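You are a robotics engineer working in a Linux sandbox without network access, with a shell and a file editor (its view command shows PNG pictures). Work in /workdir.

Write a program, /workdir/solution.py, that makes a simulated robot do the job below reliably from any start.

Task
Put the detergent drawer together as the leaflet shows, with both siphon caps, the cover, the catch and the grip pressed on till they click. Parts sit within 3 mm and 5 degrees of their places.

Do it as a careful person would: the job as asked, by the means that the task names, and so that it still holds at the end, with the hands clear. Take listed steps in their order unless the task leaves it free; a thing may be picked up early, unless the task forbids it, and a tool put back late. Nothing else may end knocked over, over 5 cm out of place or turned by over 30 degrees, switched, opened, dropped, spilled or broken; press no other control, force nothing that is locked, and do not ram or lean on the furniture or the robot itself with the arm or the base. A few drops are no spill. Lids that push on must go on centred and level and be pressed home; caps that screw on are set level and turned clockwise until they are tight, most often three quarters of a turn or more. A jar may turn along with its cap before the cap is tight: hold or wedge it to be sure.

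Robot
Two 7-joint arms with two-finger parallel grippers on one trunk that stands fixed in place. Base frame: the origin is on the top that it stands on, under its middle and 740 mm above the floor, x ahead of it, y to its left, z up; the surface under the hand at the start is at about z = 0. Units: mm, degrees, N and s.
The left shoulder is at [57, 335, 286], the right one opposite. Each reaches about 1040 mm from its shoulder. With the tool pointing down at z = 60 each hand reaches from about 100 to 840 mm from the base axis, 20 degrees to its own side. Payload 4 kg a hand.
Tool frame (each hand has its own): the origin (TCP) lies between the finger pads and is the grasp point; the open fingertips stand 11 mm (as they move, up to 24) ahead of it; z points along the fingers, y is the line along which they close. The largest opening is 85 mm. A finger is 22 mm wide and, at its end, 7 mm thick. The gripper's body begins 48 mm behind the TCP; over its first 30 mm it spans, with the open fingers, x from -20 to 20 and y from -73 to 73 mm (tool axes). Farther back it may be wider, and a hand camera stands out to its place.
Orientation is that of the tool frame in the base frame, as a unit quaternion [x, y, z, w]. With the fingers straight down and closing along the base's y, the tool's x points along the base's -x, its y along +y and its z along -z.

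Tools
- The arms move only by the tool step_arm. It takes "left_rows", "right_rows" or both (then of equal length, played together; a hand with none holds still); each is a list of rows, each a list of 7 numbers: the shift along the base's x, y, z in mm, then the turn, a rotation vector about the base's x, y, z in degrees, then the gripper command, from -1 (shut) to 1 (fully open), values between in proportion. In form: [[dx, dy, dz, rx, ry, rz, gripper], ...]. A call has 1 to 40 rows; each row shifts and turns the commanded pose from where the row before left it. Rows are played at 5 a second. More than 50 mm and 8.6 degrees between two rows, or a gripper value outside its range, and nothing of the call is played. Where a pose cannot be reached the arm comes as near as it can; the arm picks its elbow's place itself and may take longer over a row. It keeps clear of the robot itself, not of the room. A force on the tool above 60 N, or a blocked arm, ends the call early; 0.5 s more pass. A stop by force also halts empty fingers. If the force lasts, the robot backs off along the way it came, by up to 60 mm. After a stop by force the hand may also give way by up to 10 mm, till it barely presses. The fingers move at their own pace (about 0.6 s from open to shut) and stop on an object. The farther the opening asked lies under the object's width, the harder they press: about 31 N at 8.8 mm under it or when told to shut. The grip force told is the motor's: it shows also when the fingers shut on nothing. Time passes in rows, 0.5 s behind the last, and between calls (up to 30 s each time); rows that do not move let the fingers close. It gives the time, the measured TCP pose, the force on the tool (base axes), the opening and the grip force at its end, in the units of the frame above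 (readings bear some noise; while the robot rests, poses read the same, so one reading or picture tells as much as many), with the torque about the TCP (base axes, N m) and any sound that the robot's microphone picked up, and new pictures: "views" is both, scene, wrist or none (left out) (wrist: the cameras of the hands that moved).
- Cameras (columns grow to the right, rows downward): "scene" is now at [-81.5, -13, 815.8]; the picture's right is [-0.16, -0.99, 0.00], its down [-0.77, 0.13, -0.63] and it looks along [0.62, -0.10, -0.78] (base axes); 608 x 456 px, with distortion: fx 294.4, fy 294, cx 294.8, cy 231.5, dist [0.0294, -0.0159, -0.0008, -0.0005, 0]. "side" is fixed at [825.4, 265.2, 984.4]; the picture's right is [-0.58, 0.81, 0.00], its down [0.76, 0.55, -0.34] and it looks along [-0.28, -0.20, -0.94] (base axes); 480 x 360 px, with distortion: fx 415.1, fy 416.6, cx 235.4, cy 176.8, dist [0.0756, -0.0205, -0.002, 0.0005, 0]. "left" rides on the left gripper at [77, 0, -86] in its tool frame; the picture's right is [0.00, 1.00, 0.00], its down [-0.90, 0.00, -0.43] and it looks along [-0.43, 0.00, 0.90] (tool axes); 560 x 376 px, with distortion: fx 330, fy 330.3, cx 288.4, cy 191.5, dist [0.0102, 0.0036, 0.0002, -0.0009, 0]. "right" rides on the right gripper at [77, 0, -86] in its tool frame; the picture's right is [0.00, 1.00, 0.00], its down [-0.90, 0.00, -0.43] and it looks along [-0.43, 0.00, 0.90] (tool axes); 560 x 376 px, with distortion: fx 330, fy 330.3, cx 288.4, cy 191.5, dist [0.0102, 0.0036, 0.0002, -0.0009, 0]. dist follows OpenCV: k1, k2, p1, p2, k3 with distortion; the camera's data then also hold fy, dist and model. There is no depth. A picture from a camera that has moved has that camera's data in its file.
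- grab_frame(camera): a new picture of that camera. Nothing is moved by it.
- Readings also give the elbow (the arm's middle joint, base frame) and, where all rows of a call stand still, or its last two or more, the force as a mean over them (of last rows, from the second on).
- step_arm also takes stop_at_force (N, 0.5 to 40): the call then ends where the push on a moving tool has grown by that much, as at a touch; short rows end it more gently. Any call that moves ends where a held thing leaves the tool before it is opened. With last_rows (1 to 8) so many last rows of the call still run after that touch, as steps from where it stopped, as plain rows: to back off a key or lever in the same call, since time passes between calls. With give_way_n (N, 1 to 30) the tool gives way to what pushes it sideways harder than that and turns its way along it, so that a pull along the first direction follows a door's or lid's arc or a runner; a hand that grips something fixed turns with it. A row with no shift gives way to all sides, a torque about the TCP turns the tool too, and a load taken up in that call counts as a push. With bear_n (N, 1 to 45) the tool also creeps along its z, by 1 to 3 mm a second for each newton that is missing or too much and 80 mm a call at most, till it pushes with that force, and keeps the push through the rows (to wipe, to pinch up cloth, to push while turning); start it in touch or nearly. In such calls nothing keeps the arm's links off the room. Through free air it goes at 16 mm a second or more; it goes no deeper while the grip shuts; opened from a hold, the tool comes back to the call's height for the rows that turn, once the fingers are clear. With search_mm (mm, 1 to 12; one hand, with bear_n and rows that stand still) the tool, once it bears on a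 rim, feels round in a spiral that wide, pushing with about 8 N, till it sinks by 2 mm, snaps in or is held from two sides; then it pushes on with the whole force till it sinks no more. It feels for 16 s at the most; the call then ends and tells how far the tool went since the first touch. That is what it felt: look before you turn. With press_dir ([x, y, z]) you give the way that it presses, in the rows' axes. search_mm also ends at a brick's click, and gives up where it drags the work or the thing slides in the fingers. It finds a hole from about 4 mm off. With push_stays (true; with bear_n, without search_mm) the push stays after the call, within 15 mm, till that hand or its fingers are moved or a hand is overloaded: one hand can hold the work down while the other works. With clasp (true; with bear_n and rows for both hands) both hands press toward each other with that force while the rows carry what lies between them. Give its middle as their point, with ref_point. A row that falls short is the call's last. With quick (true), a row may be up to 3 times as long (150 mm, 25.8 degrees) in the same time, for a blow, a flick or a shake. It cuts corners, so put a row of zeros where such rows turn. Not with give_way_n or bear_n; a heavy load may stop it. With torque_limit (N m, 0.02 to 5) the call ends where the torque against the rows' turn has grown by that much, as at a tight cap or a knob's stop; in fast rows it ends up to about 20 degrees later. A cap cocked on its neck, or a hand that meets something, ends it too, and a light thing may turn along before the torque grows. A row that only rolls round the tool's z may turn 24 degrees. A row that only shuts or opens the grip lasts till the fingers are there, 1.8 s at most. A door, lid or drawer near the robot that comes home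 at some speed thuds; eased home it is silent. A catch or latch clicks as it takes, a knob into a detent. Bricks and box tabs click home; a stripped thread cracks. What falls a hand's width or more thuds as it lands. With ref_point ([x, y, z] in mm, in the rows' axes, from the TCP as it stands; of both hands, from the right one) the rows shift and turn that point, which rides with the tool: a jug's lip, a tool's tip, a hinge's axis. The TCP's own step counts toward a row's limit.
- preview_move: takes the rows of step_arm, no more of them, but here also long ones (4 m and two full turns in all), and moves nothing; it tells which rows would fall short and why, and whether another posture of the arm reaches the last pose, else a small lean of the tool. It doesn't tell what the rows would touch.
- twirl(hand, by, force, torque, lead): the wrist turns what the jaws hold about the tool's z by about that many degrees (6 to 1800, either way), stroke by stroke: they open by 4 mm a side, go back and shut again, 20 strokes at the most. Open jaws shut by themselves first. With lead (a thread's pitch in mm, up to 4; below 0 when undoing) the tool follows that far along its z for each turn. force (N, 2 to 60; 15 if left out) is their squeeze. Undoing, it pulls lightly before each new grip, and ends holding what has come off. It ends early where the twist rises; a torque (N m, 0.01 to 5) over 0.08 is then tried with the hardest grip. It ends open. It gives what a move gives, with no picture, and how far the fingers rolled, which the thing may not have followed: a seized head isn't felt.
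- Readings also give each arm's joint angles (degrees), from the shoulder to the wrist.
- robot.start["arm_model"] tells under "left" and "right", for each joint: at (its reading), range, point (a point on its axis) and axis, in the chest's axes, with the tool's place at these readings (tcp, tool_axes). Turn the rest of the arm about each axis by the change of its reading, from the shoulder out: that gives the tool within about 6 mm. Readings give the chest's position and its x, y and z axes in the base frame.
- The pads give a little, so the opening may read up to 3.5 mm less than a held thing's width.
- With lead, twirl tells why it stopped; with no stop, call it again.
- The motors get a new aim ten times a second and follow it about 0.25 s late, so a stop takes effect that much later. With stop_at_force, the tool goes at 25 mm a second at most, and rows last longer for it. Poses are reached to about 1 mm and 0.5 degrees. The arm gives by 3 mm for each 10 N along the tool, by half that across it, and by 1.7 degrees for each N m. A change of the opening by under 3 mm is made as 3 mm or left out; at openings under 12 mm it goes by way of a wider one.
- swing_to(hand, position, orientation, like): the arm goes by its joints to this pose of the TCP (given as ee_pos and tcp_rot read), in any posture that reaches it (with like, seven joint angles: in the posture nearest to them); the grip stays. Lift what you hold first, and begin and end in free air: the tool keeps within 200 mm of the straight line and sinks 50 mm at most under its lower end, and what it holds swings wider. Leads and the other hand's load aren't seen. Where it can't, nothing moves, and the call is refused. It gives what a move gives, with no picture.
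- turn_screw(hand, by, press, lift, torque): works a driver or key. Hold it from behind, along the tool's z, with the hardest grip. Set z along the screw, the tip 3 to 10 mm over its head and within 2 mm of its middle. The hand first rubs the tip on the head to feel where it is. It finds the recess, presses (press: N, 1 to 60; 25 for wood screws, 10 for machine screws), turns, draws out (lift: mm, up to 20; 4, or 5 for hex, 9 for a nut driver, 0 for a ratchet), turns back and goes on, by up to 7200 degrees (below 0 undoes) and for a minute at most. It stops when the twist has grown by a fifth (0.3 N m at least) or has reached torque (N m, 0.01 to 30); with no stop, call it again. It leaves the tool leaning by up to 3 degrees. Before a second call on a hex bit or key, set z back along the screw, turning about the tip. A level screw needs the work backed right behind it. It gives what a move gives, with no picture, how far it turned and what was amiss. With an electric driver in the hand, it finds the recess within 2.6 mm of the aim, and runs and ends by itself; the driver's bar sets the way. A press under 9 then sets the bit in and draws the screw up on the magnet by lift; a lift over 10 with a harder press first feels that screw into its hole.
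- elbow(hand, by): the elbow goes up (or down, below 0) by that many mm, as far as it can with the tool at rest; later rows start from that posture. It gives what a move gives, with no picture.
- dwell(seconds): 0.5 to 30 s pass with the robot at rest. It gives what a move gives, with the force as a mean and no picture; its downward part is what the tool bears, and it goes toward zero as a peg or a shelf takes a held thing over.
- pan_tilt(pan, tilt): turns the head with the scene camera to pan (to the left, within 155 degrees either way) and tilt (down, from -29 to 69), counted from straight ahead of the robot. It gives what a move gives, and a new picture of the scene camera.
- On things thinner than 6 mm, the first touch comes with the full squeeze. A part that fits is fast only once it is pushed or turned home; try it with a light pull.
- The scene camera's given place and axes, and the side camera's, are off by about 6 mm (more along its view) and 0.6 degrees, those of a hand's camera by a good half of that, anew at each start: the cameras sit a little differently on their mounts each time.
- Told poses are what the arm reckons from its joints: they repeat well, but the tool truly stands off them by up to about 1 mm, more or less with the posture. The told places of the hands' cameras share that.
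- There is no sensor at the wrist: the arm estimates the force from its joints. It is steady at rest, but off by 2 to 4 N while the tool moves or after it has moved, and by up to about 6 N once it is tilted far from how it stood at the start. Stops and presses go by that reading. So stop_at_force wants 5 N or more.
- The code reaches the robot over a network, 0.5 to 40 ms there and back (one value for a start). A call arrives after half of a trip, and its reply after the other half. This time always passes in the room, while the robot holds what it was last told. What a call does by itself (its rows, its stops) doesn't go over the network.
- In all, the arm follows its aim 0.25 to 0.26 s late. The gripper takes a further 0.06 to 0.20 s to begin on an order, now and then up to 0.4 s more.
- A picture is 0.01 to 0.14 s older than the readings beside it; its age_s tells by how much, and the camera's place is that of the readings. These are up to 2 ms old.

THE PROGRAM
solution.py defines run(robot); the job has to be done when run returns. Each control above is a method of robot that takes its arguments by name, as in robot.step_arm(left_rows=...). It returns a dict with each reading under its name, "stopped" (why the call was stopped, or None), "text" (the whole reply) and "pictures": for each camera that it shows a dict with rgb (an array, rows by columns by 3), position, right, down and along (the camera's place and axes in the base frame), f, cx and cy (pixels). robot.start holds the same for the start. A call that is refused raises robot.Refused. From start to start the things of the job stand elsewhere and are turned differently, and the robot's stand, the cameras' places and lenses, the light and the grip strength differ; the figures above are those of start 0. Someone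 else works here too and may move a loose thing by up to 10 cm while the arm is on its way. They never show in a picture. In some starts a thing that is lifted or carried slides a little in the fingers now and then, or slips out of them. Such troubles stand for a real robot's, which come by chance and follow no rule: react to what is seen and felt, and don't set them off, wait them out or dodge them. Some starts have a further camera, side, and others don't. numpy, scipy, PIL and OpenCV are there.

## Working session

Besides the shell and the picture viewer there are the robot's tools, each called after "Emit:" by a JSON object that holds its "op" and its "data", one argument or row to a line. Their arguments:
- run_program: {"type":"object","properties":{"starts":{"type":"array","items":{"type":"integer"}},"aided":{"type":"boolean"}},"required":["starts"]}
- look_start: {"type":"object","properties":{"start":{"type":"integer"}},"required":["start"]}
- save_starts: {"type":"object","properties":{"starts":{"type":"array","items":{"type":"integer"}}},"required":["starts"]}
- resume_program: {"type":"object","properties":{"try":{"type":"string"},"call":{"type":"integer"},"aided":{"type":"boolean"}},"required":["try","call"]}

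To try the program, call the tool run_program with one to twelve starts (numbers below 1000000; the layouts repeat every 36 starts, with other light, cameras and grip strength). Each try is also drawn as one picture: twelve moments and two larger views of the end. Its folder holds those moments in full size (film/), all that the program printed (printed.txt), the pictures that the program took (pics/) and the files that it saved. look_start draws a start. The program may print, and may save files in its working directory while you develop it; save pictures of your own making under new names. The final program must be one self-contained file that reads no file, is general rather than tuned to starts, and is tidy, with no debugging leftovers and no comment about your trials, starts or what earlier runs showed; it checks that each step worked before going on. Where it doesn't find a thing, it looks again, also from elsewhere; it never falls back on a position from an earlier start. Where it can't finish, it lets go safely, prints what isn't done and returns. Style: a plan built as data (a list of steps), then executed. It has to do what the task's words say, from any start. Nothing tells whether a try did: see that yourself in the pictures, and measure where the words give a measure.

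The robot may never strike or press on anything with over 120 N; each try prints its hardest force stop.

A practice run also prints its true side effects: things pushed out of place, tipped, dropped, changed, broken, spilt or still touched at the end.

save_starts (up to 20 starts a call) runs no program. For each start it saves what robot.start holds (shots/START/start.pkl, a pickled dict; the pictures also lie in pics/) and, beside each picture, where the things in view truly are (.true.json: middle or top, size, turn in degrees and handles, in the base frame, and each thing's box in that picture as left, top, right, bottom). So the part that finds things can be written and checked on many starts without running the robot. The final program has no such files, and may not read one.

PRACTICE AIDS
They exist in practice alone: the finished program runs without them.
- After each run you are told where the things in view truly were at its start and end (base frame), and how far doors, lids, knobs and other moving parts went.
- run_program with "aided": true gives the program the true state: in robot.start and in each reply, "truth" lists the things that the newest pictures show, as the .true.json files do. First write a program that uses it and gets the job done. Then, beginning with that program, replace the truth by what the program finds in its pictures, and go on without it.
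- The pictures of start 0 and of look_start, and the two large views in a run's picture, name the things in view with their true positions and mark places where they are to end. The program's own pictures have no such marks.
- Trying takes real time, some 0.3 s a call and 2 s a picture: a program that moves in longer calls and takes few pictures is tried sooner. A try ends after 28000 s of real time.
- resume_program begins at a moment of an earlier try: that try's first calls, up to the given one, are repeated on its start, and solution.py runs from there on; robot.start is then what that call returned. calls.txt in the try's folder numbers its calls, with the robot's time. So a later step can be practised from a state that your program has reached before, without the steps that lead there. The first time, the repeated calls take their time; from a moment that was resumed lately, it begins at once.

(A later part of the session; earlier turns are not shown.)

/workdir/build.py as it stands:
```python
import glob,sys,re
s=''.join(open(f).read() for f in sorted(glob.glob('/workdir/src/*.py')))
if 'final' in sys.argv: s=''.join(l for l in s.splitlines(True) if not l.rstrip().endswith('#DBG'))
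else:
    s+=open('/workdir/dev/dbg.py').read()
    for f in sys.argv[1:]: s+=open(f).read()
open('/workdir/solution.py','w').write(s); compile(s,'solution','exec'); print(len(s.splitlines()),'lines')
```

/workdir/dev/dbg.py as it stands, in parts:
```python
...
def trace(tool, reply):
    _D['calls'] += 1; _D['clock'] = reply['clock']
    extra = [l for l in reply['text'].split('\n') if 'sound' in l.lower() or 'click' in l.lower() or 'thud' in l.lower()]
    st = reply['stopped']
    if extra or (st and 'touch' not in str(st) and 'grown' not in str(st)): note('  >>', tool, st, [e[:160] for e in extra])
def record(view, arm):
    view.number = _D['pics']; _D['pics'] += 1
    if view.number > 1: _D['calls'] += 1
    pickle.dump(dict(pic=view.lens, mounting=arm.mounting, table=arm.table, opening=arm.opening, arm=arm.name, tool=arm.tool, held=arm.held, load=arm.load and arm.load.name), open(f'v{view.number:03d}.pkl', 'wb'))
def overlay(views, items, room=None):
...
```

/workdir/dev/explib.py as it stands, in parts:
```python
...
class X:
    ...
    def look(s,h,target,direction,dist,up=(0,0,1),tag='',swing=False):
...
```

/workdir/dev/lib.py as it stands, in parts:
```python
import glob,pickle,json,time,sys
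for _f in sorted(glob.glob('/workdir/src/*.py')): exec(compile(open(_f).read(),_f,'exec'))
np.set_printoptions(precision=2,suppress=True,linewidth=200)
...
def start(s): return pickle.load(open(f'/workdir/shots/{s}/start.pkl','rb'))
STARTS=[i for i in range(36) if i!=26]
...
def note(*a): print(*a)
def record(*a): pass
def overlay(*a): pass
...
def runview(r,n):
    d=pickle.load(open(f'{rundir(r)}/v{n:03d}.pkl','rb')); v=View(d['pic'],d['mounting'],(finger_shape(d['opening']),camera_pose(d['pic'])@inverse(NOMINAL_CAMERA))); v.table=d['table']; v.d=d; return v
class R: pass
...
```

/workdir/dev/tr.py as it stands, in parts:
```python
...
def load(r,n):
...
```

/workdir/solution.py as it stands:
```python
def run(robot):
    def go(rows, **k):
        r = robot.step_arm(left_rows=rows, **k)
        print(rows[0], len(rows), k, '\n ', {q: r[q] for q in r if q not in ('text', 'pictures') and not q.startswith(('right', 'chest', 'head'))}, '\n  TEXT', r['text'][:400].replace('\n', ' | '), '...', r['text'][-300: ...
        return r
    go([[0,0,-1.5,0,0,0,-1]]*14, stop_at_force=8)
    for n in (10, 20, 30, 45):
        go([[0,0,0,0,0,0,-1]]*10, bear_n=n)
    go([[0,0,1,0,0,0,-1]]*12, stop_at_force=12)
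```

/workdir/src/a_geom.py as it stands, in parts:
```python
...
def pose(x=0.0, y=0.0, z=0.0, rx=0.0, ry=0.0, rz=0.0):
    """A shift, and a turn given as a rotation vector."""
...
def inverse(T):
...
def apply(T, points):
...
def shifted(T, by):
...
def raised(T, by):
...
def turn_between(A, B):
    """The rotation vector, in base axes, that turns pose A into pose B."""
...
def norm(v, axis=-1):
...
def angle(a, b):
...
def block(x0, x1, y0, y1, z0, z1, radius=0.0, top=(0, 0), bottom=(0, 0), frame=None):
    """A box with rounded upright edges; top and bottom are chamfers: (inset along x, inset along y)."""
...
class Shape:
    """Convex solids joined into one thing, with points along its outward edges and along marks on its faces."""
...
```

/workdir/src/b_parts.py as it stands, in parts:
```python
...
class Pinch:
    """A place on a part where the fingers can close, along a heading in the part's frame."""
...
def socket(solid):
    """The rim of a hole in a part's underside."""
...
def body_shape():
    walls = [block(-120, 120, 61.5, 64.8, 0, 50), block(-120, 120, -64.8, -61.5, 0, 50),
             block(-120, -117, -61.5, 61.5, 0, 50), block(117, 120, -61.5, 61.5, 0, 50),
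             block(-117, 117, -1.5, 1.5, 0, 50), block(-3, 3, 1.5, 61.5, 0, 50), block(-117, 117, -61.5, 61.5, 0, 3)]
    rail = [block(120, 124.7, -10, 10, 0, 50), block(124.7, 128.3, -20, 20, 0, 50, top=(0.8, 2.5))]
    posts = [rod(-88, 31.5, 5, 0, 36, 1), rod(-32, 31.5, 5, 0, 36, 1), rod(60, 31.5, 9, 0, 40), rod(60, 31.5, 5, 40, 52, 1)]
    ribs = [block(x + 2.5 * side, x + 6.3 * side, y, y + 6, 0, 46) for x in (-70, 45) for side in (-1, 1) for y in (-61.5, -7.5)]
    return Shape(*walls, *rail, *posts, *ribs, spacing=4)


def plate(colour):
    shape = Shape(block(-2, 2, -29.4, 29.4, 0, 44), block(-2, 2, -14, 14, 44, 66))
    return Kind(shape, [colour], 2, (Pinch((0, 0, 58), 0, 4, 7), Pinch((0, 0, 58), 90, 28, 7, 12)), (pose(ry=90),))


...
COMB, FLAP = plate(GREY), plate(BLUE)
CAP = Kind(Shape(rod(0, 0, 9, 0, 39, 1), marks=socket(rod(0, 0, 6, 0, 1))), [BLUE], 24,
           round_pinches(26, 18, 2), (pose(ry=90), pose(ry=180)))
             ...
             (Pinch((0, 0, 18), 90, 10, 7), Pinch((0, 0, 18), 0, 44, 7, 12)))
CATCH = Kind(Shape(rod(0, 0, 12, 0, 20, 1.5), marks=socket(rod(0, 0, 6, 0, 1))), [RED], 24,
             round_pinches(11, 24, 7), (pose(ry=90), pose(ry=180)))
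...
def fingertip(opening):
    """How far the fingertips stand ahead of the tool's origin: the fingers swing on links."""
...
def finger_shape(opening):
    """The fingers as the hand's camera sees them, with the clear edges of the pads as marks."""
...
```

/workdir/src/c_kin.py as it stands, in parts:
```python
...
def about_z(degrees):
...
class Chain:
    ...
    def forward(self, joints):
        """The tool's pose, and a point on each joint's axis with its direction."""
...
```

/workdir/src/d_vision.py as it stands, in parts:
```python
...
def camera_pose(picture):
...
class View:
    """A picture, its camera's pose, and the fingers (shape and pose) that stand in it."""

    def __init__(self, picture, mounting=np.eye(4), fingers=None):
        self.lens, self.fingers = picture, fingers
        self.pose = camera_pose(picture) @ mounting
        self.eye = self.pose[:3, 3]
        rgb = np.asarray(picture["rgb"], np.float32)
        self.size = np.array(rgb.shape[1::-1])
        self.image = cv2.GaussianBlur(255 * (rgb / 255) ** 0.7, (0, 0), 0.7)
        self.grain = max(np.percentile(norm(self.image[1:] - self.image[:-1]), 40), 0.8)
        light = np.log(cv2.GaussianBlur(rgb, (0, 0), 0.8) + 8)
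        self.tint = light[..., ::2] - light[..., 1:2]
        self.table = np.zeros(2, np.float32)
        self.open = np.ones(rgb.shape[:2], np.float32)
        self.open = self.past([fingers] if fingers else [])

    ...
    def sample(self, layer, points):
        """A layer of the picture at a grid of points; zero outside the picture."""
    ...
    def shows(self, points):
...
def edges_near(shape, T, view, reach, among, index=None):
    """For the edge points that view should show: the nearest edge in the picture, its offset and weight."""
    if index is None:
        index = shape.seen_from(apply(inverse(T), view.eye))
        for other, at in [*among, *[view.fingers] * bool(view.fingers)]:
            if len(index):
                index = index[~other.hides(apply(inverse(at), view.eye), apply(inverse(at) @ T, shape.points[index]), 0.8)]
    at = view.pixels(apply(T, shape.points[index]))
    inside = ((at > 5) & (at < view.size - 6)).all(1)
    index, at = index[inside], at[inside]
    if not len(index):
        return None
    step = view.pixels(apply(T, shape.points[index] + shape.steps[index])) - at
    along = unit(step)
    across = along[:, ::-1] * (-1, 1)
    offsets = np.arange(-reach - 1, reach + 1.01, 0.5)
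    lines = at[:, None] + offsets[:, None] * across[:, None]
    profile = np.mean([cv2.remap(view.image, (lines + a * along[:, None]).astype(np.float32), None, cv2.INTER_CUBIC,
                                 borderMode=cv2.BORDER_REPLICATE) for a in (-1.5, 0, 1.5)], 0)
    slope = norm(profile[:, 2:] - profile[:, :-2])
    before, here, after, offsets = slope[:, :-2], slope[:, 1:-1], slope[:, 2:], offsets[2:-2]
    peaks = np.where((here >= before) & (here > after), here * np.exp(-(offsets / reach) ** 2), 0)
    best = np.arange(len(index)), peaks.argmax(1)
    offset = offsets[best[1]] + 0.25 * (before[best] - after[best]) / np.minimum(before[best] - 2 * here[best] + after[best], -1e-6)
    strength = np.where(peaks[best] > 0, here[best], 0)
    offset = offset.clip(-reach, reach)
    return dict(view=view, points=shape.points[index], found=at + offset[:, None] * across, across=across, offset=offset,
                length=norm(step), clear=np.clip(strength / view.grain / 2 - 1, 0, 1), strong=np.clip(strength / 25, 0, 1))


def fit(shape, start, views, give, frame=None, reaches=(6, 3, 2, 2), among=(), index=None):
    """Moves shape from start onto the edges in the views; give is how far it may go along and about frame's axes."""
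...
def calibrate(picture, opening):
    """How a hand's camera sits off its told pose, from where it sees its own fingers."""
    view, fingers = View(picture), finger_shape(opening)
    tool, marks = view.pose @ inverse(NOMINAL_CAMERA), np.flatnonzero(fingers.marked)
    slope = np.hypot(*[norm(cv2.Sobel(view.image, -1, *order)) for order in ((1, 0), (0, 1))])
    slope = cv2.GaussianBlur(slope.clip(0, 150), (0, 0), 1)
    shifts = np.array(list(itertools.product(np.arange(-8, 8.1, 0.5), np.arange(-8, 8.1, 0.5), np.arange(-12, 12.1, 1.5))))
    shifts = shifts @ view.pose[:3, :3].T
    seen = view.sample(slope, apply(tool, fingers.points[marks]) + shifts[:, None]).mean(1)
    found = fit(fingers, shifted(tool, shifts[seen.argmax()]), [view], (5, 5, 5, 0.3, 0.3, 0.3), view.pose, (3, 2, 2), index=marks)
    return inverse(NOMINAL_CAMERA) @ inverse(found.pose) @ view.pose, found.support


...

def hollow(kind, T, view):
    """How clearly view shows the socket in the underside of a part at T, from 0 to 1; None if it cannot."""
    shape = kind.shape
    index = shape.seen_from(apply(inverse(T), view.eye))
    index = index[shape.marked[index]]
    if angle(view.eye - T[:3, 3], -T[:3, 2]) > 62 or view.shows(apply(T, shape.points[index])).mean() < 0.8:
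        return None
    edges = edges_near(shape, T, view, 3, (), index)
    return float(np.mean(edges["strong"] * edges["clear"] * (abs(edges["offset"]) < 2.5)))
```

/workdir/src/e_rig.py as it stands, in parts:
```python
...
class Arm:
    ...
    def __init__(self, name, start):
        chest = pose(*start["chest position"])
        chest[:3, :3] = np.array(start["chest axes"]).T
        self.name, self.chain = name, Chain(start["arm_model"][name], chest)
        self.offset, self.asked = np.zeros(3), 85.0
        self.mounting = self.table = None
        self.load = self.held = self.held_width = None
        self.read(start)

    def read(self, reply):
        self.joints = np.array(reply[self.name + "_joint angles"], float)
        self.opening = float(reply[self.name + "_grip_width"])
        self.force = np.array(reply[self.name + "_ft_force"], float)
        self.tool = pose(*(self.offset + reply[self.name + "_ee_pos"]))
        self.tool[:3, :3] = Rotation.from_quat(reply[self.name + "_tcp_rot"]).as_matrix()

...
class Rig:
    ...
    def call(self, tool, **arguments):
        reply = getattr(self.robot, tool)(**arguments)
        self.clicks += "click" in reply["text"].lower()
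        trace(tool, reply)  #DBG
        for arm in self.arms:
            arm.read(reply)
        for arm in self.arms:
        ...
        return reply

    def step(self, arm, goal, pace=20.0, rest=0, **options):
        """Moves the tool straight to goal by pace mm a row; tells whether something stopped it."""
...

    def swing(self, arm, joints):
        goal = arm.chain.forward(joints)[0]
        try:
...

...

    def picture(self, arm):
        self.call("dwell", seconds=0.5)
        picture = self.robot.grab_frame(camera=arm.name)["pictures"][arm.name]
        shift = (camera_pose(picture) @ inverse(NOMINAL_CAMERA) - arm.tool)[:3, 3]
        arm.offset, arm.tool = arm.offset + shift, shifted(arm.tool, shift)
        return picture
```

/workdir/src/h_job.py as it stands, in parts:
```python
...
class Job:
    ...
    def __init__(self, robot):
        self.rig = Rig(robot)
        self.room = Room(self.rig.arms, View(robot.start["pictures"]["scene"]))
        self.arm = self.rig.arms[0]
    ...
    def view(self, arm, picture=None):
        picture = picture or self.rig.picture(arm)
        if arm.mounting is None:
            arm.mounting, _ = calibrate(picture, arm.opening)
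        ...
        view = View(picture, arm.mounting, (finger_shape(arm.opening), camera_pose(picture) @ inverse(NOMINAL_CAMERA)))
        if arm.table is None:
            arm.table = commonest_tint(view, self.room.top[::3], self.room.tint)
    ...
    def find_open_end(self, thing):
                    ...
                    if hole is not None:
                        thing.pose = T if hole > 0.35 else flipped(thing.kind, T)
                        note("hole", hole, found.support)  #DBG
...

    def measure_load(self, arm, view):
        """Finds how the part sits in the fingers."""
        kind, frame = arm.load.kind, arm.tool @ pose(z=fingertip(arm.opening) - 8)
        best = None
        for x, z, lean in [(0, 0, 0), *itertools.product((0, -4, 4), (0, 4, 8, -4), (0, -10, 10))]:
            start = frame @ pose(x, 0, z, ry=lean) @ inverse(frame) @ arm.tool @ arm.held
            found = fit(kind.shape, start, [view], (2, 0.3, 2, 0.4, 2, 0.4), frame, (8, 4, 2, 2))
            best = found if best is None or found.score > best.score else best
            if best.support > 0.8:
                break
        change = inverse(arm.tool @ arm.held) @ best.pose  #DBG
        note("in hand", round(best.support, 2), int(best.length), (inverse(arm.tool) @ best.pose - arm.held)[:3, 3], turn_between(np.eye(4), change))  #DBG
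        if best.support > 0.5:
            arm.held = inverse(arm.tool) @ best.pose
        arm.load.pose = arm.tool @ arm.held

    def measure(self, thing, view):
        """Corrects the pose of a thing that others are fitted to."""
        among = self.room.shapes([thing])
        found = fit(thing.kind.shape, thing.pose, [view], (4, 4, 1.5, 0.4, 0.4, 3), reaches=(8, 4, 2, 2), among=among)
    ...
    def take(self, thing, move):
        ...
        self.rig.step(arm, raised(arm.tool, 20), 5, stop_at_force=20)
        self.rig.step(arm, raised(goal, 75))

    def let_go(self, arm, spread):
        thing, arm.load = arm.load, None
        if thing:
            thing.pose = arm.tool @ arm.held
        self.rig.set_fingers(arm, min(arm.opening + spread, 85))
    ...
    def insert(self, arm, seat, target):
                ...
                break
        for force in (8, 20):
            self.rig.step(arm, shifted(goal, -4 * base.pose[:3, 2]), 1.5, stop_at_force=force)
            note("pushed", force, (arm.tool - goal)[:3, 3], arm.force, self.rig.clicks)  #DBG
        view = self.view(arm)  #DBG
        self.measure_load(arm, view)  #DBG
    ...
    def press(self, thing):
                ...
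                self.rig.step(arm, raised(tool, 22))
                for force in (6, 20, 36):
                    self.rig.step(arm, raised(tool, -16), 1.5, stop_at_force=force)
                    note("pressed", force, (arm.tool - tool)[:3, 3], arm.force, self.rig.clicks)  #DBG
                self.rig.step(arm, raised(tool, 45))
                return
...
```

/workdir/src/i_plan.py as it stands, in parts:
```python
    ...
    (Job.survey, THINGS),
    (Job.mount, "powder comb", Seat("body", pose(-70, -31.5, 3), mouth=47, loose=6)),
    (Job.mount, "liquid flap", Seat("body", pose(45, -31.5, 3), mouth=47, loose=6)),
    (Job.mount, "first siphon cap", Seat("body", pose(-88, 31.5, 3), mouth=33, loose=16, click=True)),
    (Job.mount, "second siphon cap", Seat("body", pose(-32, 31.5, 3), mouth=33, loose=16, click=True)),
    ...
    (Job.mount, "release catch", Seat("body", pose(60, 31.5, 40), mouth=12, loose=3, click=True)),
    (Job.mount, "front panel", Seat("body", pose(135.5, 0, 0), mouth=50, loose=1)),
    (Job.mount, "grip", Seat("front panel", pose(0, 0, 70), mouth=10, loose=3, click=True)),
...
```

```bash
cd /workdir && grep -v TEXT runs/011_start4/printed.txt | sed -e "s/'left_joint angles.*360.0\]//" | cut -c1-700
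```

```text
[0, 0, -1.5, 0, 0, 0, -1] 14 {'stop_at_force': 8} 
  {'stopped': None, 'clock': 421.9, 'left_ee_pos': [539.9, 74.8, 68.2], 'left_tcp_rot': [0.052, 0.999, 0.003, -0.008], 'left_ft_force': [0.9, -1.1, 3.0], 'left_wrist_torque': [0.23, 0.43, 0.05], 'left_grip_width': 23.5, 'left_grasp_force': 28.9, } 
[0, 0, 0, 0, 0, 0, -1] 10 {'bear_n': 10} 
  {'stopped': None, 'clock': 424.4, 'left_ee_pos': [540.0, 74.7, 68.0], 'left_tcp_rot': [0.052, 0.999, 0.003, -0.007], 'left_ft_force': [-0.3, 0.0, 9.8], 'left_mean force': [-0.41, -0.03, 9.31], 'left_wrist_torque': [0.26, 0.46, 0.06], 'left_grip_width': 23.5, 'left_grasp_force': 28.7, } 
[0, 0, 0, 0, 0, 0, -1] 10 {'bear_n': 20} 
  {'stopped': None, 'clock': 426.9, 'left_ee_pos': [540.3, 74.6, 67.4], 'left_tcp_rot': [0.052, 0.999, 0.003, -0.005], 'left_ft_force': [-3.9, 2.0, 19.6], 'left_mean force': [-3.64, 1.89, 19.0], 'left_wrist_torque': [0.27, 0.43, 0.07], 'left_grip_width': 23.5, 'left_grasp_force': 28.7, } 
[0, 0, 0, 0, 0, 0, -1] 10 {'bear_n': 30} 
  {'stopped': None, 'clock': 429.4, 'left_ee_pos': [542.4, 74.1, 62.8], 'left_tcp_rot': [0.052, 0.999, 0.001, -0.002], 'left_ft_force': [-7.1, 3.2, 31.5], 'left_mean force': [-5.88, 2.84, 27.78], 'left_wrist_torque': [0.23, 0.26, 0.05], 'left_grip_width': 23.5, 'left_grasp_force': 28.7, , 'heard': 'snap'} 
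[0, 0, 0, 0, 0, 0, -1] 10 {'bear_n': 45} 
  {'stopped': None, 'clock': 431.9, 'left_ee_pos': [544.6, 73.1, 28.5], 'left_tcp_rot': [0.052, 0.999, 0.0, 0.001], 'left_ft_force': [-2.8, 0.9, 32.4], 'left_mean force': [-2.79, 2.51, 31.0], 'left_wrist_torque': [0.38, 0.1, 0.11], 'left_grip_width': 21.9, 'left_grasp_force': 27.0, } 
[0, 0, 1, 0, 0, 0, -1] 12 {'stop_at_force': 12} 
  {'stopped': "stopped in row 2 (left hand): the force on the tool changed by as much as was asked; the commanded pose now lies on the row's line, as far along as the tool got", 'clock': 432.9, 'left_ee_pos': [543.3, 73.6, 28.6], 'left_tcp_rot': [0.052, 0.999, 0.0, 0.0], 'left_ft_force': [-1.8, -1.1, 1.4], 'left_wrist_torque': [0.22, -0.06, 0.15], 'left_grip_width': 21.9, 'left_grasp_force': 27.6, , 'stopped in row 2 (left hand)': "the force on the tool changed by as much as was asked; the commanded pose now lies on the row's line, as far along as the tool got"} 
```

```bash
cd /workdir && cat > dev/t10.py <<'EOF'
exec(open('/workdir/dev/lib.py').read())
for s in STARTS[:16]:
    st=start(s); out=[]
    for n in('left','right'):
        a=Arm(n,st); p=st['pictures'][n]; C=inverse(a.tool)@camera_pose(p)
        M,sup=calibrate(p,a.opening)
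        out+=[n,C[:3,3].round(1),turn_between(NOMINAL_CAMERA,C).round(2),(NOMINAL_CAMERA@M)[:3,3].round(1),round(p['f'],1),a.opening]
    print(s,*out)
print([ (t['name'],t['size']) for t in json.load(open('/workdir/shots/0/pics/000_scene.true.json'))['things']])
EOF
python dev/t10.py
```

```text
0 left [ 76.1   1.  -85.1] [ 0.03  0.06 -0.  ] [ 77.6  -2.3 -90.6] 330.0 85.1 right [ 77.3  -0.  -85. ] [-0.03  0.01  0.06] [ 74.6   3.2 -85.3] 330.0 85.1
1 left [ 76.3   0.3 -85.4] [-0.01 -0.03 -0.03] [ 73.3   0.8 -81. ] 330.0 85.2 right [ 76.7   0.3 -85.4] [0.03 0.01 0.03] [ 78.3  -0.8 -87.3] 330.0 85.2
2 left [ 77.4  -0.2 -85.2] [0.01 0.06 0.03] [ 77.5   0.5 -81.2] 330.0 85.3 right [ 76.7  -0.4 -85.2] [-0.02  0.01  0.04] [ 75.7  -1.6 -88. ] 330.0 85.3
3 left [ 75.6  -0.4 -85.4] [ 0.06  0.02 -0.05] [ 80.8  -1.2 -92.1] 330.0 85.3 right [ 76.5   0.4 -85.1] [ 0.03  0.03 -0.02] [ 73.    1.5 -82.7] 330.0 85.3
4 left [ 74.7  -1.3 -81.1] [ 0.11  0.05 -0.  ] [ 77.1   1.7 -94.6] 330.0 85.3 right [ 76.4   0.1 -84.7] [0.06 0.04 0.06] [ 79.7  -2.2 -90.3] 330.0 85.3
5 left [ 75.9  -1.  -85.2] [-0.01 -0.01  0.07] [ 75.5   3.4 -83.7] 330.0 85.1 right [ 76.5  -0.2 -84.9] [-0.02  0.06 -0.07] [ 75.4   1.  -86. ] 330.0 85.1
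6 left [ 76.7   1.  -85.4] [ 0.03 -0.05  0.16] [ 73.9   2.  -83.4] 330.0 85.1 right [ 77.2  -0.  -84.7] [ 0.14 -0.06  0.12] [ 72.1  -4.4 -84.2] 330.0 85.1
7 left [ 77.7   0.3 -85.4] [-0.06 -0.02 -0.03] [ 73.4  -0.4 -83.7] 330.0 85.2 right [ 76.9  -0.4 -85.1] [-0.09 -0.04 -0.08] [ 76.7   0.  -84.1] 330.0 85.2
8 left [ 77.4   0.5 -85.7] [-0.04  0.05  0.02] [ 74.3   0.1 -87.9] 330.0 85.0 right [ 77.    0.  -85.5] [-0.03  0.09  0.01] [ 78.7   0.6 -87.4] 330.0 85.0
9 left [ 76.4   0.  -85.8] [-0.07 -0.06 -0.01] [ 77.3  -1.8 -86.3] 330.0 85.1 right [ 77.2   0.5 -85.4] [ 0.01 -0.05  0.05] [ 78.4   0.4 -86.1] 330.0 85.1
10 left [ 76.7   1.3 -85. ] [ 0.01 -0.07 -0.03] [ 74.4   2.8 -80.6] 330.0 85.1 right [ 77.3  -0.1 -84.9] [ 0.01 -0.02 -0.01] [ 78.7   3.6 -83.6] 330.0 85.1
11 left [ 77.1  -0.8 -85.3] [-0.02  0.    0.1 ] [ 75.9  -2.9 -81.6] 330.0 85.2 right [ 76.7  -0.1 -84.9] [-0.02  0.08  0.07] [ 74.4  -0.6 -85.5] 330.0 85.2
12 left [ 76.4   0.9 -85.3] [-0.01 -0.1   0.11] [ 78.3   0.6 -89.1] 330.0 85.2 right [ 77.   -0.2 -85.2] [-0.11 -0.03  0.04] [ 76.8  -1.  -87.9] 330.0 85.2
13 left [ 78.    0.1 -85.3] [ 0.   -0.05  0.11] [ 74.1  -3.6 -88.1] 330.0 85.2 right [ 76.9  -0.8 -85.4] [-0.   -0.03  0.07] [ 71.7   4.3 -80.4] 330.0 85.2
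14 left [ 78.    0.1 -85.3] [ 0.03 -0.    0.01] [ 77.    1.9 -78.9] 330.0 85.2 right [ 76.7  -0.4 -85.3] [ 0.09  0.07 -0.06] [ 73.1   0.6 -85.5] 330.0 85.2
15 left [ 76.6   0.8 -85.3] [ 0.02 -0.03  0.06] [ 75.4  -0.3 -79.5] 330.0 85.1 right [ 77.3   0.2 -84.9] [ 0.05 -0.03  0.14] [ 76.4  -2.4 -90.6] 330.0 85.1
[('detergent drawer body', [248.0, 130.0, 52.0]), ('liquid flap', [4.0, 59.0, 66.0]), ('powder comb', [4.0, 59.0, 66.0]), ('drawer front panel', [22.0, 156.0, 80.0]), ('siphon cap', [18.0, 18.0, 39.0]), ('siphon cap', [18.0, 18.0, 39.0]), ('softener cover', [118.0, 64.0, 26.0]), ('release catch', [24.0, 24.0, 20.0]), ('drawer grip', [20.0, 80.0, 16.0]), ('detergent drawer leaflet', [420.0, 193.0, 265.0]), ('slotted drying stand', [100.0, 80.0, 18.0])]
```

```bash
cd /workdir && cat > /tmp/e.py <<'EOF'

def run(robot):
    np.set_printoptions(precision=2, suppress=True, linewidth=220)
    rig = Rig(robot)
    def show(arm):
        r = robot.dwell(seconds=0.5); arm.read(r)
        p = robot.grab_frame(camera=arm.name)["pictures"][arm.name]
        C = camera_pose(p); F = arm.chain.forward(arm.joints)[0]
        print(arm.name, arm.tool[:3,3], 'cam in tool', (inverse(arm.tool)@C)[:3,3], 'base shift', (C@inverse(NOMINAL_CAMERA)-arm.tool)[:3,3], 'fk', (F-arm.tool)[:3,3])
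    for arm in rig.arms:
        p = robot.start['pictures'][arm.name]; C = camera_pose(p)
        print('start', (inverse(arm.tool)@C)[:3,3])
        show(arm)
        for d in (pose(z=-40), pose(rz=60), pose(rz=60), pose(ry=25), pose(rx=25)):
            rig.step(arm, arm.tool@d); show(arm)
def trace(*a): pass
def note(*a): pass
EOF
cat src/*.py /tmp/e.py > solution.py
```

```text
(no output)
```

Emit:
{"op": "run_program", "data": {
  "starts": [4,3]
}}

```text
start 4: the program ran to its end; ended at 30 s after 34 calls; force stops 0; side effects: none; picture: runs/012_start4/film.png
truly, at the start (base frame, mm): detergent drawer body middle [515.0, 134.0, 26.0], turned -98.0 degrees; liquid flap middle [656.0, 73.0, 38.0], turned -164.0 degrees; powder comb middle [704.0, 87.0, 38.0], turned -164.0 degrees; drawer front panel middle [329.0, 110.0, 40.0], turned -13.0 degrees; siphon cap middle [682.0, -92.0, 9.0], turned 161.0 degrees; siphon cap middle [385.0, -70.0, 9.0], turned 94.0 degrees; softener cover middle [553.0, -93.0, 13.0], turned 144.0 degrees; release catch middle [233.0, -69.0, 10.0], turned 118.0 degrees; drawer grip middle [199.0, -167.0, 8.0], turned -124.0 degrees; slotted drying stand middle [680.0, 80.0, 9.0], turned -164.0 degrees; detergent drawer leaflet middle [556.0, -326.0, 133.0], turned -170.0 degrees
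truly, at the end (base frame, mm): detergent drawer body middle [515.0, 134.0, 26.0], turned -98.0 degrees; liquid flap middle [656.0, 73.0, 38.0], turned -164.0 degrees; powder comb middle [704.0, 87.0, 38.0], turned -164.0 degrees; drawer front panel middle [329.0, 110.0, 40.0], turned -13.0 degrees; siphon cap middle [682.0, -92.0, 9.0], turned 161.0 degrees; siphon cap middle [385.0, -70.0, 9.0], turned 94.0 degrees; softener cover middle [553.0, -93.0, 13.0], turned 144.0 degrees; release catch middle [233.0, -69.0, 10.0], turned 118.0 degrees; drawer grip middle [199.0, -167.0, 8.0], turned -124.0 degrees; slotted drying stand middle [680.0, 80.0, 9.0], turned -164.0 degrees; detergent drawer leaflet middle [556.0, -326.0, 133.0], turned -170.0 degrees
start [ 74.7   -1.29 -81.1 ]
left [490.7 233.5 254.1] cam in tool [ 74.8   -1.29 -81.1 ] base shift [ 2.13 -1.42 -4.31] fk [ 0.15  0.67 -0.26]
left [490.9 233.9 293.5] cam in tool [ 74.7   -1.29 -81.3 ] base shift [ 2.23 -1.43 -4.12] fk [ 0.31 -0.3   0.61]
left [490.8 233.2 293.9] cam in tool [ 73.77  -0.66 -81.34] base shift [ 1.07 -3.07 -4.03] fk [0.38 0.18 0.32]
left [488.6 232.3 292.3] cam in tool [ 73.58  -0.59 -81.45] base shift [ 0.75 -3.46 -3.84] fk [ 0.27 -0.02  0.79]
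left [481.5 230.1 289.4] cam in tool [ 73.44  -0.39 -81.51] base shift [ 0.78 -2.92 -4.31] fk [ 0.34 -0.17  0.19]
left [480.5 229.1 288.3] cam in tool [ 73.66  -0.33 -81.47] base shift [ 0.68 -2.72 -4.31] fk [ 0.29  0.   -0.11]
start [ 76.4   0.1 -84.7]
right [ 437.7 -141.   355.2] cam in tool [ 76.4   0.  -84.6] base shift [ 0.54 -0.16 -0.8 ] fk [ 0.04 -0.12 -0.21]
right [ 437.5 -141.6  394.7] cam in tool [ 76.2   0.1 -84.8] base shift [ 0.77 -0.02 -0.58] fk [-0.24  0.3  -0.28]
right [ 438.  -141.6  394.7] cam in tool [ 76.66   0.59 -84.72] base shift [ 0.46 -0.16 -0.59] fk [ 0.35  0.3  -0.07]
right [ 437.5 -141.3  395.3] cam in tool [ 77.1    0.32 -84.77] base shift [ 0.17 -0.15 -0.45] fk [-0.13 -0.53 -0.02]
right [ 437.6 -141.2  395.4] cam in tool [ 76.68   0.16 -84.83] base shift [ 0.12 -0.41 -0.53] fk [0.36 0.59 0.17]
right [ 437.7 -141.3  395.4] cam in tool [ 76.61   0.71 -85.01] base shift [ 0.31 -0.55 -0.65] fk [ 0.34  0.04 -0.21]

start 3: the program ran to its end; ended at 33 s after 34 calls; force stops 0; side effects: none; picture: runs/012_start3/film.png
truly, at the start (base frame, mm): detergent drawer body middle [392.0, 358.0, 26.0], turned -134.0 degrees; liquid flap middle [574.0, 427.0, 38.0], turned -127.0 degrees; powder comb middle [604.0, 466.0, 38.0], turned -127.0 degrees; drawer front panel middle [176.0, 412.0, 40.0], turned 69.0 degrees; siphon cap middle [599.0, 286.0, 9.0], turned -151.0 degrees; siphon cap middle [679.0, 500.0, 9.0], turned -169.0 degrees; softener cover middle [489.0, 240.0, 13.0], turned -163.0 degrees; release catch middle [273.0, 165.0, 10.0], turned 17.0 degrees; drawer grip middle [379.0, 122.0, 8.0], turned -134.0 degrees; detergent drawer leaflet middle [685.0, 141.0, 133.0], turned -124.0 degrees; slotted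 drying stand middle [589.0, 447.0, 9.0], turned -127.0 degrees; medium bamboo cane middle [682.0, 612.0, 17.0], turned -135.0 degrees; thick bamboo cane middle [713.0, 643.0, 19.0], turned -135.0 degrees
truly, at the end (base frame, mm): detergent drawer body middle [392.0, 358.0, 26.0], turned -134.0 degrees; liquid flap middle [574.0, 427.0, 38.0], turned -127.0 degrees; powder comb middle [604.0, 466.0, 38.0], turned -127.0 degrees; drawer front panel middle [176.0, 412.0, 40.0], turned 69.0 degrees; siphon cap middle [599.0, 286.0, 9.0], turned -151.0 degrees; siphon cap middle [679.0, 500.0, 9.0], turned -169.0 degrees; softener cover middle [489.0, 240.0, 13.0], turned -163.0 degrees; release catch middle [273.0, 165.0, 10.0], turned 17.0 degrees; drawer grip middle [379.0, 122.0, 8.0], turned -134.0 degrees; detergent drawer leaflet middle [685.0, 141.0, 133.0], turned -124.0 degrees; slotted drying stand middle [589.0, 447.0, 9.0], turned -127.0 degrees
start [ 75.6   -0.45 -85.4 ]
left [423.6 571.  350.2] cam in tool [ 75.6   -0.45 -85.3 ] base shift [ 1.36 -0.47 -0.08] fk [ 0.1  -0.29 -0.17]
left [423.7 570.9 389.8] cam in tool [ 75.8   -0.55 -85.4 ] base shift [ 1.18 -0.6   0.03] fk [-0.47 -0.13 -0.33]
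left [423.3 571.1 390. ] cam in tool [ 76.13   0.77 -85.32] base shift [ 1.17 -0.55  0.15] fk [-0.49  0.32  0.35]
left [423.9 570.9 390.2] cam in tool [ 77.26   1.02 -85.39] base shift [ 1.06 -0.44  0.14] fk [ 0.02 -0.32  0.34]
left [423.5 570.4 390.3] cam in tool [ 76.67   1.18 -85.33] base shift [ 0.95 -0.8  -0.18] fk [ 0.65 -0.1   0.31]
left [423.3 570.4 390. ] cam in tool [ 76.87   1.53 -85.7 ] base shift [ 1.17 -0.95 -0.25] fk [-0.07  0.15 -0.15]
start [ 76.6    0.38 -85.1 ]
right [376.    1.  294.5] cam in tool [ 76.5    0.38 -85.1 ] base shift [ 0.44  0.37 -0.3 ] fk [ 0.52 -0.04 -0.05]
right [376.3   1.3 334.3] cam in tool [ 76.6    0.18 -85.4 ] base shift [ 0.34  0.19 -0.  ] fk [-0.13  0.54 -0.21]
right [376.4   1.  334.6] cam in tool [ 76.85  -0.03 -85.23] base shift [ 0.19 -0.15 -0.04] fk [-0.25  0.08  0.15]
right [376.3   1.3 334.5] cam in tool [ 77.09  -0.24 -85.13] base shift [ 0.05 -0.1  -0.09] fk [0.14 0.18 0.32]
right [376.6   1.  334.4] cam in tool [ 76.84  -0.06 -85.14] base shift [-0.19 -0.2  -0.19] fk [ 0.21 -0.23  0.05]
right [376.7   0.5 334.7] cam in tool [ 76.46   0.16 -84.95] base shift [-0.09 -0.51 -0.62] fk [ 0.46 -0.13  0.01]
```

```bash
cd /workdir && git init -q 2>/dev/null; git add src dev build.py >/dev/null 2>&1; git -c user.name=x -c user.email=x@x commit -qm "first pipeline" ; python - <<'EOF'
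def sub(p, a, b, n=1):
    s=open(p).read(); assert s.count(a)>=1, (p,a); open(p,'w').write(s.replace(a,b) if n==0 else s.replace(a,b,n))
V='src/d_vision.py'
sub(V,'''    def __init__(self, picture, mounting=np.eye(4), fingers=None):
        self.lens, self.fingers = picture, fingers
        self.pose = camera_pose(picture) @ mounting
''','''    def __init__(self, picture, camera, fingers=None):
        self.lens, self.pose, self.fingers = picture, camera, fingers
''')
sub(V,'''        self.image = cv2.GaussianBlur(255 * (rgb / 255) ** 0.7, (0, 0), 0.7)
''','''        self.image = cv2.GaussianBlur(255 * (rgb / 255) ** 0.7, (0, 0), 0.7)
        self.earlier = []
''')
sub(V,'''    profile = np.mean([cv2.remap(view.image, (lines + a * along[:, None]).astype(np.float32), None, cv2.INTER_CUBIC,
                                 borderMode=cv2.BORDER_REPLICATE) for a in (-1.5, 0, 1.5)], 0)
    slope = norm(profile[:, 2:] - profile[:, :-2])
''','''    profiles = np.mean([[cv2.remap(image, (lines + a * along[:, None]).astype(np.float32), None, cv2.INTER_CUBIC,
                                   borderMode=cv2.BORDER_REPLICATE) for image in (view.image, *view.earlier)] for a in (-1.5, 0, 1.5)], 0)
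    slope = norm(profiles[:, :, 2:] - profiles[:, :, :-2]).prod(0) ** (1 / len(profiles))
''')
sub(V,'''    """How a hand's camera sits off its told pose, from where it sees its own fingers."""
    view, fingers = View(picture), finger_shape(opening)
    tool, marks = view.pose @ inverse(NOMINAL_CAMERA), np.flatnonzero(fingers.marked)
''','''    """The pose of a hand's camera in the tool's frame, from where it sees its own fingers."""
    view, fingers = View(picture, NOMINAL_CAMERA), finger_shape(opening)
    marks = np.flatnonzero(fingers.marked)
''')
sub(V,'''    seen = view.sample(slope, apply(tool, fingers.points[marks]) + shifts[:, None]).mean(1)
    found = fit(fingers, shifted(tool, shifts[seen.argmax()]), [view], (5, 5, 5, 0.3, 0.3, 0.3), view.pose, (3, 2, 2), index=marks)
    return inverse(NOMINAL_CAMERA) @ inverse(found.pose) @ view.pose, found.support
''','''    seen = view.sample(slope, fingers.points[marks] + shifts[:, None]).mean(1)
    found = fit(fingers, pose(*shifts[seen.argmax()]), [view], (5, 5, 5, 0.3, 0.3, 0.3), view.pose, (3, 2, 2), index=marks)
    return inverse(found.pose) @ view.pose
''')
sub(V,"np.arange(-12, 12.1, 1.5)","np.arange(-15, 15.1, 1.5)")
s=open(V).read(); i=s.index('def hollow(')
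s=s[:i]+'''def hollow(kind, T, view):
    """How much darker than its rim the socket in the underside of a round part at T looks, from 0 to 1; None if it is hidden."""
    circle = np.array([about_z(a)[:, 0] for a in range(0, 360, 15)])
    points = apply(T, [radius * circle for radius in (1.5, 3, 4.5, 7.3)])
    if angle(view.eye - T[:3, 3], -T[:3, 2]) > 62 or view.shows(points).mean() < 0.9:
        return None
    light = view.sample(view.image, points).sum(-1)
    return 1 - np.percentile(light[:3], 30) / np.median(light[3])
'''
open(V,'w').write(s)
E='src/e_rig.py'
sub(E,'''        self.offset, self.asked = np.zeros(3), 85.0
        self.mounting = self.table = None
        self.load = self.held = self.held_width = None
        self.read(start)
''','''        self.asked = 85.0
        self.load = self.held = self.held_width = None
        self.read(start)
        self.camera, self.table = calibrate(start["pictures"][name], self.opening), None
''')
sub(E,'''pose(*(self.offset + reply[self.name + "_ee_pos"]))''','''pose(*reply[self.name + "_ee_pos"])''')
sub(E,'''self.clicks += "click" in reply["text"].lower()''','''self.clicks += any(sound in str(reply.get("heard")) for sound in ("snap", "click"))''')
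s=open(E).read(); i=s.index('    def picture(')
s=s[:i]+'''    def picture(self, arm):
        """A picture from the hand's camera, which also tells the tool's turn more finely than the readings do."""
        self.call("dwell", seconds=0.5)
        picture = self.call("grab_frame", camera=arm.name)["pictures"][arm.name]
        arm.tool[:3, :3] = (camera_pose(picture) @ inverse(NOMINAL_CAMERA))[:3, :3]
        return picture
'''
open(E,'w').write(s)
EOF
python - <<'EOF'
import pickle
st=pickle.load(open('/workdir/shots/0/start.pkl','rb')); print(st.keys())
EOF
grep -n "grab_frame" -A3 dev/e*.py | head -20; head -c 1500 runs/005*/printed.txt
```

```text
dict_keys(['stopped', 'text', 'clock', 'left_ee_pos', 'left_tcp_rot', 'left_ft_force', 'left_wrist_torque', 'left_grip_width', 'left_grasp_force', 'left_joint angles', 'left_elbow', 'right_ee_pos', 'right_tcp_rot', 'right_ft_force', 'right_wrist_torque', 'right_grip_width', 'right_grasp_force', 'right_joint angles', 'right_elbow', 'chest position', 'chest axes', 'head pan, tilt', 'pictures', 'arm_model'])
dev/e4.py:26:        r=robot.grab_frame(camera=h); shots.append(dict(tag=tag,hand=h,pic=r['pictures'][h],pose=(T(h)[:3,3],T(h)[:3,:3]),w=last[0][h+'_grip_width']))
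dev/e4.py-27-    for h in ch: print(ch[h].signs,ch[h].shoulder,ch[h].upper,ch[h].fore,ch[h].hand,ch[h].tool,ch[h].points)
dev/e4.py-28-    swing('right',down(0,360,-300,400))
dev/e4.py-29-    swing('left',down(0,400,0,300))
--
dev/explib.py:29:        r=s.r.grab_frame(camera=h)
dev/explib.py-30-        s.shots.append(dict(tag=tag,hand=h,pic=r['pictures'][h],truth=r.get('truth'),pose=s.pose(h) if h in('left','right') else None))
dev/explib.py-31-        return r
dev/explib.py-32-    def look(s,h,target,direction,dist,up=(0,0,1),tag='',swing=False):
STOP stopped in row 8 (right hand): the arm was blocked (upper arm on something outside); the commanded pose is now the measured one
go right [ 350 -420  420] err [  8.3  26.2 -14.4] [-0.8 -0.3 -0.5] F [-2.2, 2.0, -0.8] w 85.1 j [-90.9, 15.3, -98.6, 88.6, 15.9, 93.3, 172.7]
go left [471.8 269.3 288.6] err [0.  0.1 0. ] [0. 0. 0.] F [0.6, 0.4, -0.3] w 85.1 j [-29.5, 25.0, -55.8, 89.8, 21.1, 76.5, 151.2]
go left [551.1 174.5 109.3] err [0.6 0.6 0.6] [-0.1  0.1  0. ] F [1.5, 0.0, -0.2] w 85.1 j [-0.9, 63.4, -40.4, 54.6, 23.8, 94.6, 148.8]
go left [551.7 175.1 170. ] err [-0.5  0.  -0.4] [ 0.  -0.1  0. ] F [-0.4, -0.6, -1.0] w 85.1 j [-0.4, 59.6, -41.2, 50.7, 22.3, 101.4, 149.0]
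go left [542.6 105.  109.3] err [ 0.6  0.2 -0.3] [-0.1  0.1  0. ] F [-0.4, -0.3, 1.0] w 85.1 j [6.4, 65.0, -40.2, 50.3, 22.0, 95.3, 143.9]
go left [543.2 105.2 170. ] err [-0.8  0.2  0.1] [ 0.  -0.1  0. ] F [1.3, 0.2, -0.2] w 85.1 j [7.0, 61.3, -41.0, 46.3, 20.6, 102.2, 143.8]
go left [534.   35.5 109.3] err [-0.   0.4  0.5] [-0.1  0.1  0. ] F [1.0, -0.1, 0.1] w 85.1 j [15.1, 66.8, -36.1, 43.2, 17.6, 97.1, 141.3]
go left [534.   35.9 170. ] err [ 0.3 -0.2 -0.2] [-0.1 -0.1  0. ] F [0.5, 0.5, -1.4] w 85.1 j [16.0, 63.6, -36.6, 38.2, 16.6, 104.4, 141.0]
go left [542.6 105.  179.3] err [ 0.2  0.3 -0.1] [-0.1  0.1  0. ] F [0.9, -0.4, -0.9] w 85.1 j [8.4, 60.1, -36.8, 45.0, 17.3, 103.2, 145.6]
go left [542.8 105.3 179.2] err [0. 0. 0.] [0. 0. 0.] F [0.9, -0.4, -0.9] w 85.1 j [8.4, 60.1, -36.8, 45.0, 17.3, 103.2bash: git: command not found
```

```bash
cd /workdir && mkdir -p bak && cp -r src bak/src_01 && cat > dev/ed.py <<'EOF'
def sub(p, a, b):
    s=open(p).read(); assert s.count(a)==1, (p,s.count(a),a); open(p,'w').write(s.replace(a,b))
def between(p, a, b, new):
    s=open(p).read(); i=s.index(a); j=s.index(b,i+1) if b else len(s); open(p,'w').write(s[:i]+new+s[j:])
A,B,C,V,E,F,G,H,I=['/workdir/src/'+n+'.py' for n in 'a_geom b_parts c_kin d_vision e_rig f_room g_planner h_job i_plan'.split()]
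EOF
python - <<'EOF'
exec(open('/workdir/dev/ed.py').read())
sub(E,'''self.call("grab_frame", camera=arm.name)''','''self.robot.grab_frame(camera=arm.name)''')
sub(B,"block(-117, 117, -61.5, 61.5, 0, 3)","block(-117, 117, -61.5, 61.5, 0, 4)")
sub(B,"(Pinch((0, 0, 58), 0, 4, 7), Pinch((0, 0, 58), 90, 28, 7, 12))","(Pinch((0, 0, 58), 90, 28, 7), Pinch((0, 0, 58), 0, 4, 7, 15))")
sub(B,"Shape(rod(0, 0, 9, 0, 39, 1), marks=socket(rod(0, 0, 6, 0, 1)))","Shape(rod(0, 0, 9, 0, 39, 1))")
sub(B,"Shape(rod(0, 0, 12, 0, 20, 1.5), marks=socket(rod(0, 0, 6, 0, 1)))","Shape(rod(0, 0, 12, 0, 20, 1.5))")
sub(H,'''View(robot.start["pictures"]["scene"]))''','''View(scene, camera_pose(scene)))''')
sub(H,'''        self.rig = Rig(robot)
''','''        self.rig, scene = Rig(robot), robot.start["pictures"]["scene"]
''')
between(H,'''        if arm.mounting is None:''','''        if arm.table is None''','''        view = View(picture, arm.tool @ arm.camera, (finger_shape(arm.opening), arm.tool))
''')
sub(H,"hole > 0.35","hole > 0.15")
between(H,'''    def measure_load(''','''    def measure(self''','''    def measure_load(self, arm, view):
        """Finds how the part sits in the fingers, from the edges that have moved along with the hand since the last look."""
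        kind, frame = arm.load.kind, arm.tool @ pose(z=fingertip(arm.opening) - 8)
        steady = copy.copy(view)
        steady.earlier, arm.last_image = [arm.last_image] * (arm.last_image is not None), view.image
        best = None
        for x, z, lean in [(0, 0, 0), *itertools.product((0, -4, 4), (0, 4, 8, -4), (0, -10, 10))]:
            start = frame @ pose(x, 0, z, ry=lean) @ inverse(frame) @ arm.tool @ arm.held
            found = fit(kind.shape, start, [steady], (1, 0.3, 1, 0.4, 1, 0.4), frame, (5, 3, 2, 2))
            best = found if best is None or found.score > best.score else best
            if best.support > 0.75:
                break
        change = inverse(arm.tool @ arm.held) @ best.pose  #DBG
        note("in hand", round(best.support, 2), int(best.length), (inverse(arm.tool) @ best.pose - arm.held)[:3, 3], turn_between(np.eye(4), change))  #DBG
        if best.support > 0.5:
            arm.held = inverse(arm.tool) @ best.pose
        arm.load.pose = arm.tool @ arm.held

''')
sub(E,"self.load = self.held = self.held_width = None","self.load = self.held = self.held_width = self.last_image = None")
sub(H,'''        self.rig.step(arm, raised(goal, 75))
''','''        self.rig.step(arm, raised(goal, 75))
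        arm.last_image = None
        view = self.view(arm)
        self.measure_load(arm, view)
        overlay([view], [(thing.kind.shape, thing.pose)])  #DBG
''')
between(H,'''        for force in (8, 20):''','''        view = self.view(arm)  #DBG''','''        self.rig.step(arm, shifted(goal, -4 * base.pose[:3, 2]), 1.5, stop_at_force=8)
        note("pushed", (arm.tool - goal)[:3, 3], arm.force, self.rig.clicks)  #DBG
        if (arm.tool - goal)[2, 3] > 3:
            reply = self.rig.bear(arm, 12, search_mm=4)
            note("searched", (arm.tool - goal)[:3, 3], arm.force, self.rig.clicks, reply["text"].split("head pan")[1][20:])  #DBG
''')
between(H,'''                for force in (6, 20, 36):''','''                self.rig.step(arm, raised(tool, 45))''','''                self.rig.step(arm, raised(tool, -8), 1.5, stop_at_force=6)
                note("touched", (arm.tool - tool)[:3, 3], arm.force, self.rig.clicks)  #DBG
                clicks = self.rig.clicks
                for force in (15, 20, 25, 30, 35, 40, 45):
                    self.rig.bear(arm, force)
                    note("pressed", force, (arm.tool - tool)[:3, 3], arm.force, self.rig.clicks)  #DBG
                    if self.rig.clicks > clicks:
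                        break
''')
sub(E,'''    def swing(self''','''    def bear(self, arm, force, **options):
        """Pushes straight down with so many newtons."""
        rows = [[0, 0, 0, 0, 0, 0, arm.asked / 42.5 - 1]] * 8
        return self.call("step_arm", **{arm.name + "_rows": rows}, bear_n=force, press_dir=[0, 0, -1], **options)

    def swing(self''')
s=open(I).read().replace(", 3), mouth=47",", 4), mouth=46").replace(", 3), mouth=33",", 4), mouth=32").replace("pose(135.5, 0, 0), mouth=50","pose(135.5, 0, 1), mouth=49"); open(I,'w').write(s)
D='/workdir/dev/dbg.py'
between(D,"    extra = [","def record",'''    st = reply['stopped']
    if reply.get('heard') or (st and 'changed by as much' not in str(st)): note('  >>', tool, st, reply.get('heard'))
''')
sub(D,"mounting=arm.mounting","camera=arm.camera")
L='/workdir/dev/lib.py'
sub(L,"View(d['pic'],d['mounting'],(finger_shape(d['opening']),camera_pose(d['pic'])@inverse(NOMINAL_CAMERA)))","View(d['pic'],d['tool']@d['camera'],(finger_shape(d['opening']),d['tool']))")
EOF
python build.py
```

```text
1461 lines
```

Emit:
{"op": "run_program", "data": {
  "starts": [4,5]
}}

```text
start 4: the program ran to its end; ended at 375 s after 208 calls; force stops 0; side effects: none; picture: runs/013_start4/film.png
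truly, at the start (base frame, mm): detergent drawer body middle [515.0, 134.0, 26.0], turned -98.0 degrees; liquid flap middle [656.0, 73.0, 38.0], turned -164.0 degrees; powder comb middle [704.0, 87.0, 38.0], turned -164.0 degrees; drawer front panel middle [329.0, 110.0, 40.0], turned -13.0 degrees; siphon cap middle [682.0, -92.0, 9.0], turned 161.0 degrees; siphon cap middle [385.0, -70.0, 9.0], turned 94.0 degrees; softener cover middle [553.0, -93.0, 13.0], turned 144.0 degrees; release catch middle [233.0, -69.0, 10.0], turned 118.0 degrees; drawer grip middle [199.0, -167.0, 8.0], turned -124.0 degrees; slotted drying stand middle [680.0, 80.0, 9.0], turned -164.0 degrees; detergent drawer leaflet middle [556.0, -326.0, 133.0], turned -170.0 degrees
truly, at the end (base frame, mm): detergent drawer body middle [512.0, 135.0, 26.0], turned -96.0 degrees; liquid flap middle [476.0, 97.0, 37.0], turned 84.0 degrees; powder comb middle [489.0, 212.0, 37.0], turned -96.0 degrees; drawer front panel middle [329.0, 110.0, 40.0], turned -13.0 degrees; siphon cap middle [547.0, 167.0, 25.0], turned 128.0 degrees; siphon cap middle [553.0, 223.0, 24.0], turned 83.0 degrees; softener cover middle [553.0, -93.0, 13.0], turned 144.0 degrees; release catch middle [233.0, -69.0, 10.0], turned 118.0 degrees; drawer grip middle [199.0, -167.0, 8.0], turned -124.0 degrees; slotted drying stand middle [680.0, 80.0, 9.0], turned -164.0 degrees; medium bamboo cane middle [865.0, 0.0, 17.0], turned 180.0 degrees; thick bamboo cane middle [909.0, 0.0, 19.0], turned 180.0 degrees
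the left arm finds no clear way
the left arm finds no clear way
the left arm finds no clear way
the left arm finds no clear way
the left arm finds no clear way
the left arm finds no clear way

start 5: the program ran to its end; ended at 591 s after 367 calls; force stops 0; side effects: sd grip on the floor; picture: runs/013_start5/film.png
truly, at the start (base frame, mm): detergent drawer body middle [612.0, 157.0, 26.0], turned 84.0 degrees; liquid flap middle [781.0, -44.0, 38.0], turned 178.0 degrees; powder comb middle [831.0, -46.0, 38.0], turned 178.0 degrees; drawer front panel middle [319.0, 25.0, 40.0], turned -90.0 degrees; siphon cap middle [611.0, -144.0, 9.0], turned 56.0 degrees; siphon cap middle [715.0, -145.0, 9.0], turned 102.0 degrees; softener cover middle [619.0, -67.0, 13.0], turned 175.0 degrees; release catch middle [365.0, -132.0, 10.0], turned -169.0 degrees; drawer grip middle [370.0, -55.0, 8.0], turned -153.0 degrees; detergent drawer leaflet middle [533.0, -307.0, 133.0], turned 180.0 degrees
truly, at the end (base frame, mm): detergent drawer body middle [619.0, 151.0, 26.0], turned 85.0 degrees; liquid flap middle [655.0, 189.0, 37.0], turned -95.0 degrees; powder comb middle [644.0, 83.0, 37.0], turned -95.0 degrees; drawer front panel middle [637.0, 332.0, 11.0], turned -94.0 degrees; siphon cap middle [579.0, 62.0, 24.0], turned -95.0 degrees; siphon cap middle [585.0, 118.0, 24.0], turned -96.0 degrees; softener cover middle [582.0, 90.0, 58.0], turned 85.0 degrees; release catch middle [593.0, 209.0, 50.0], turned -83.0 degrees; drawer grip middle [464.0, 1215.0, -730.0], turned 13.0 degrees
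the front panel is not where it was
```

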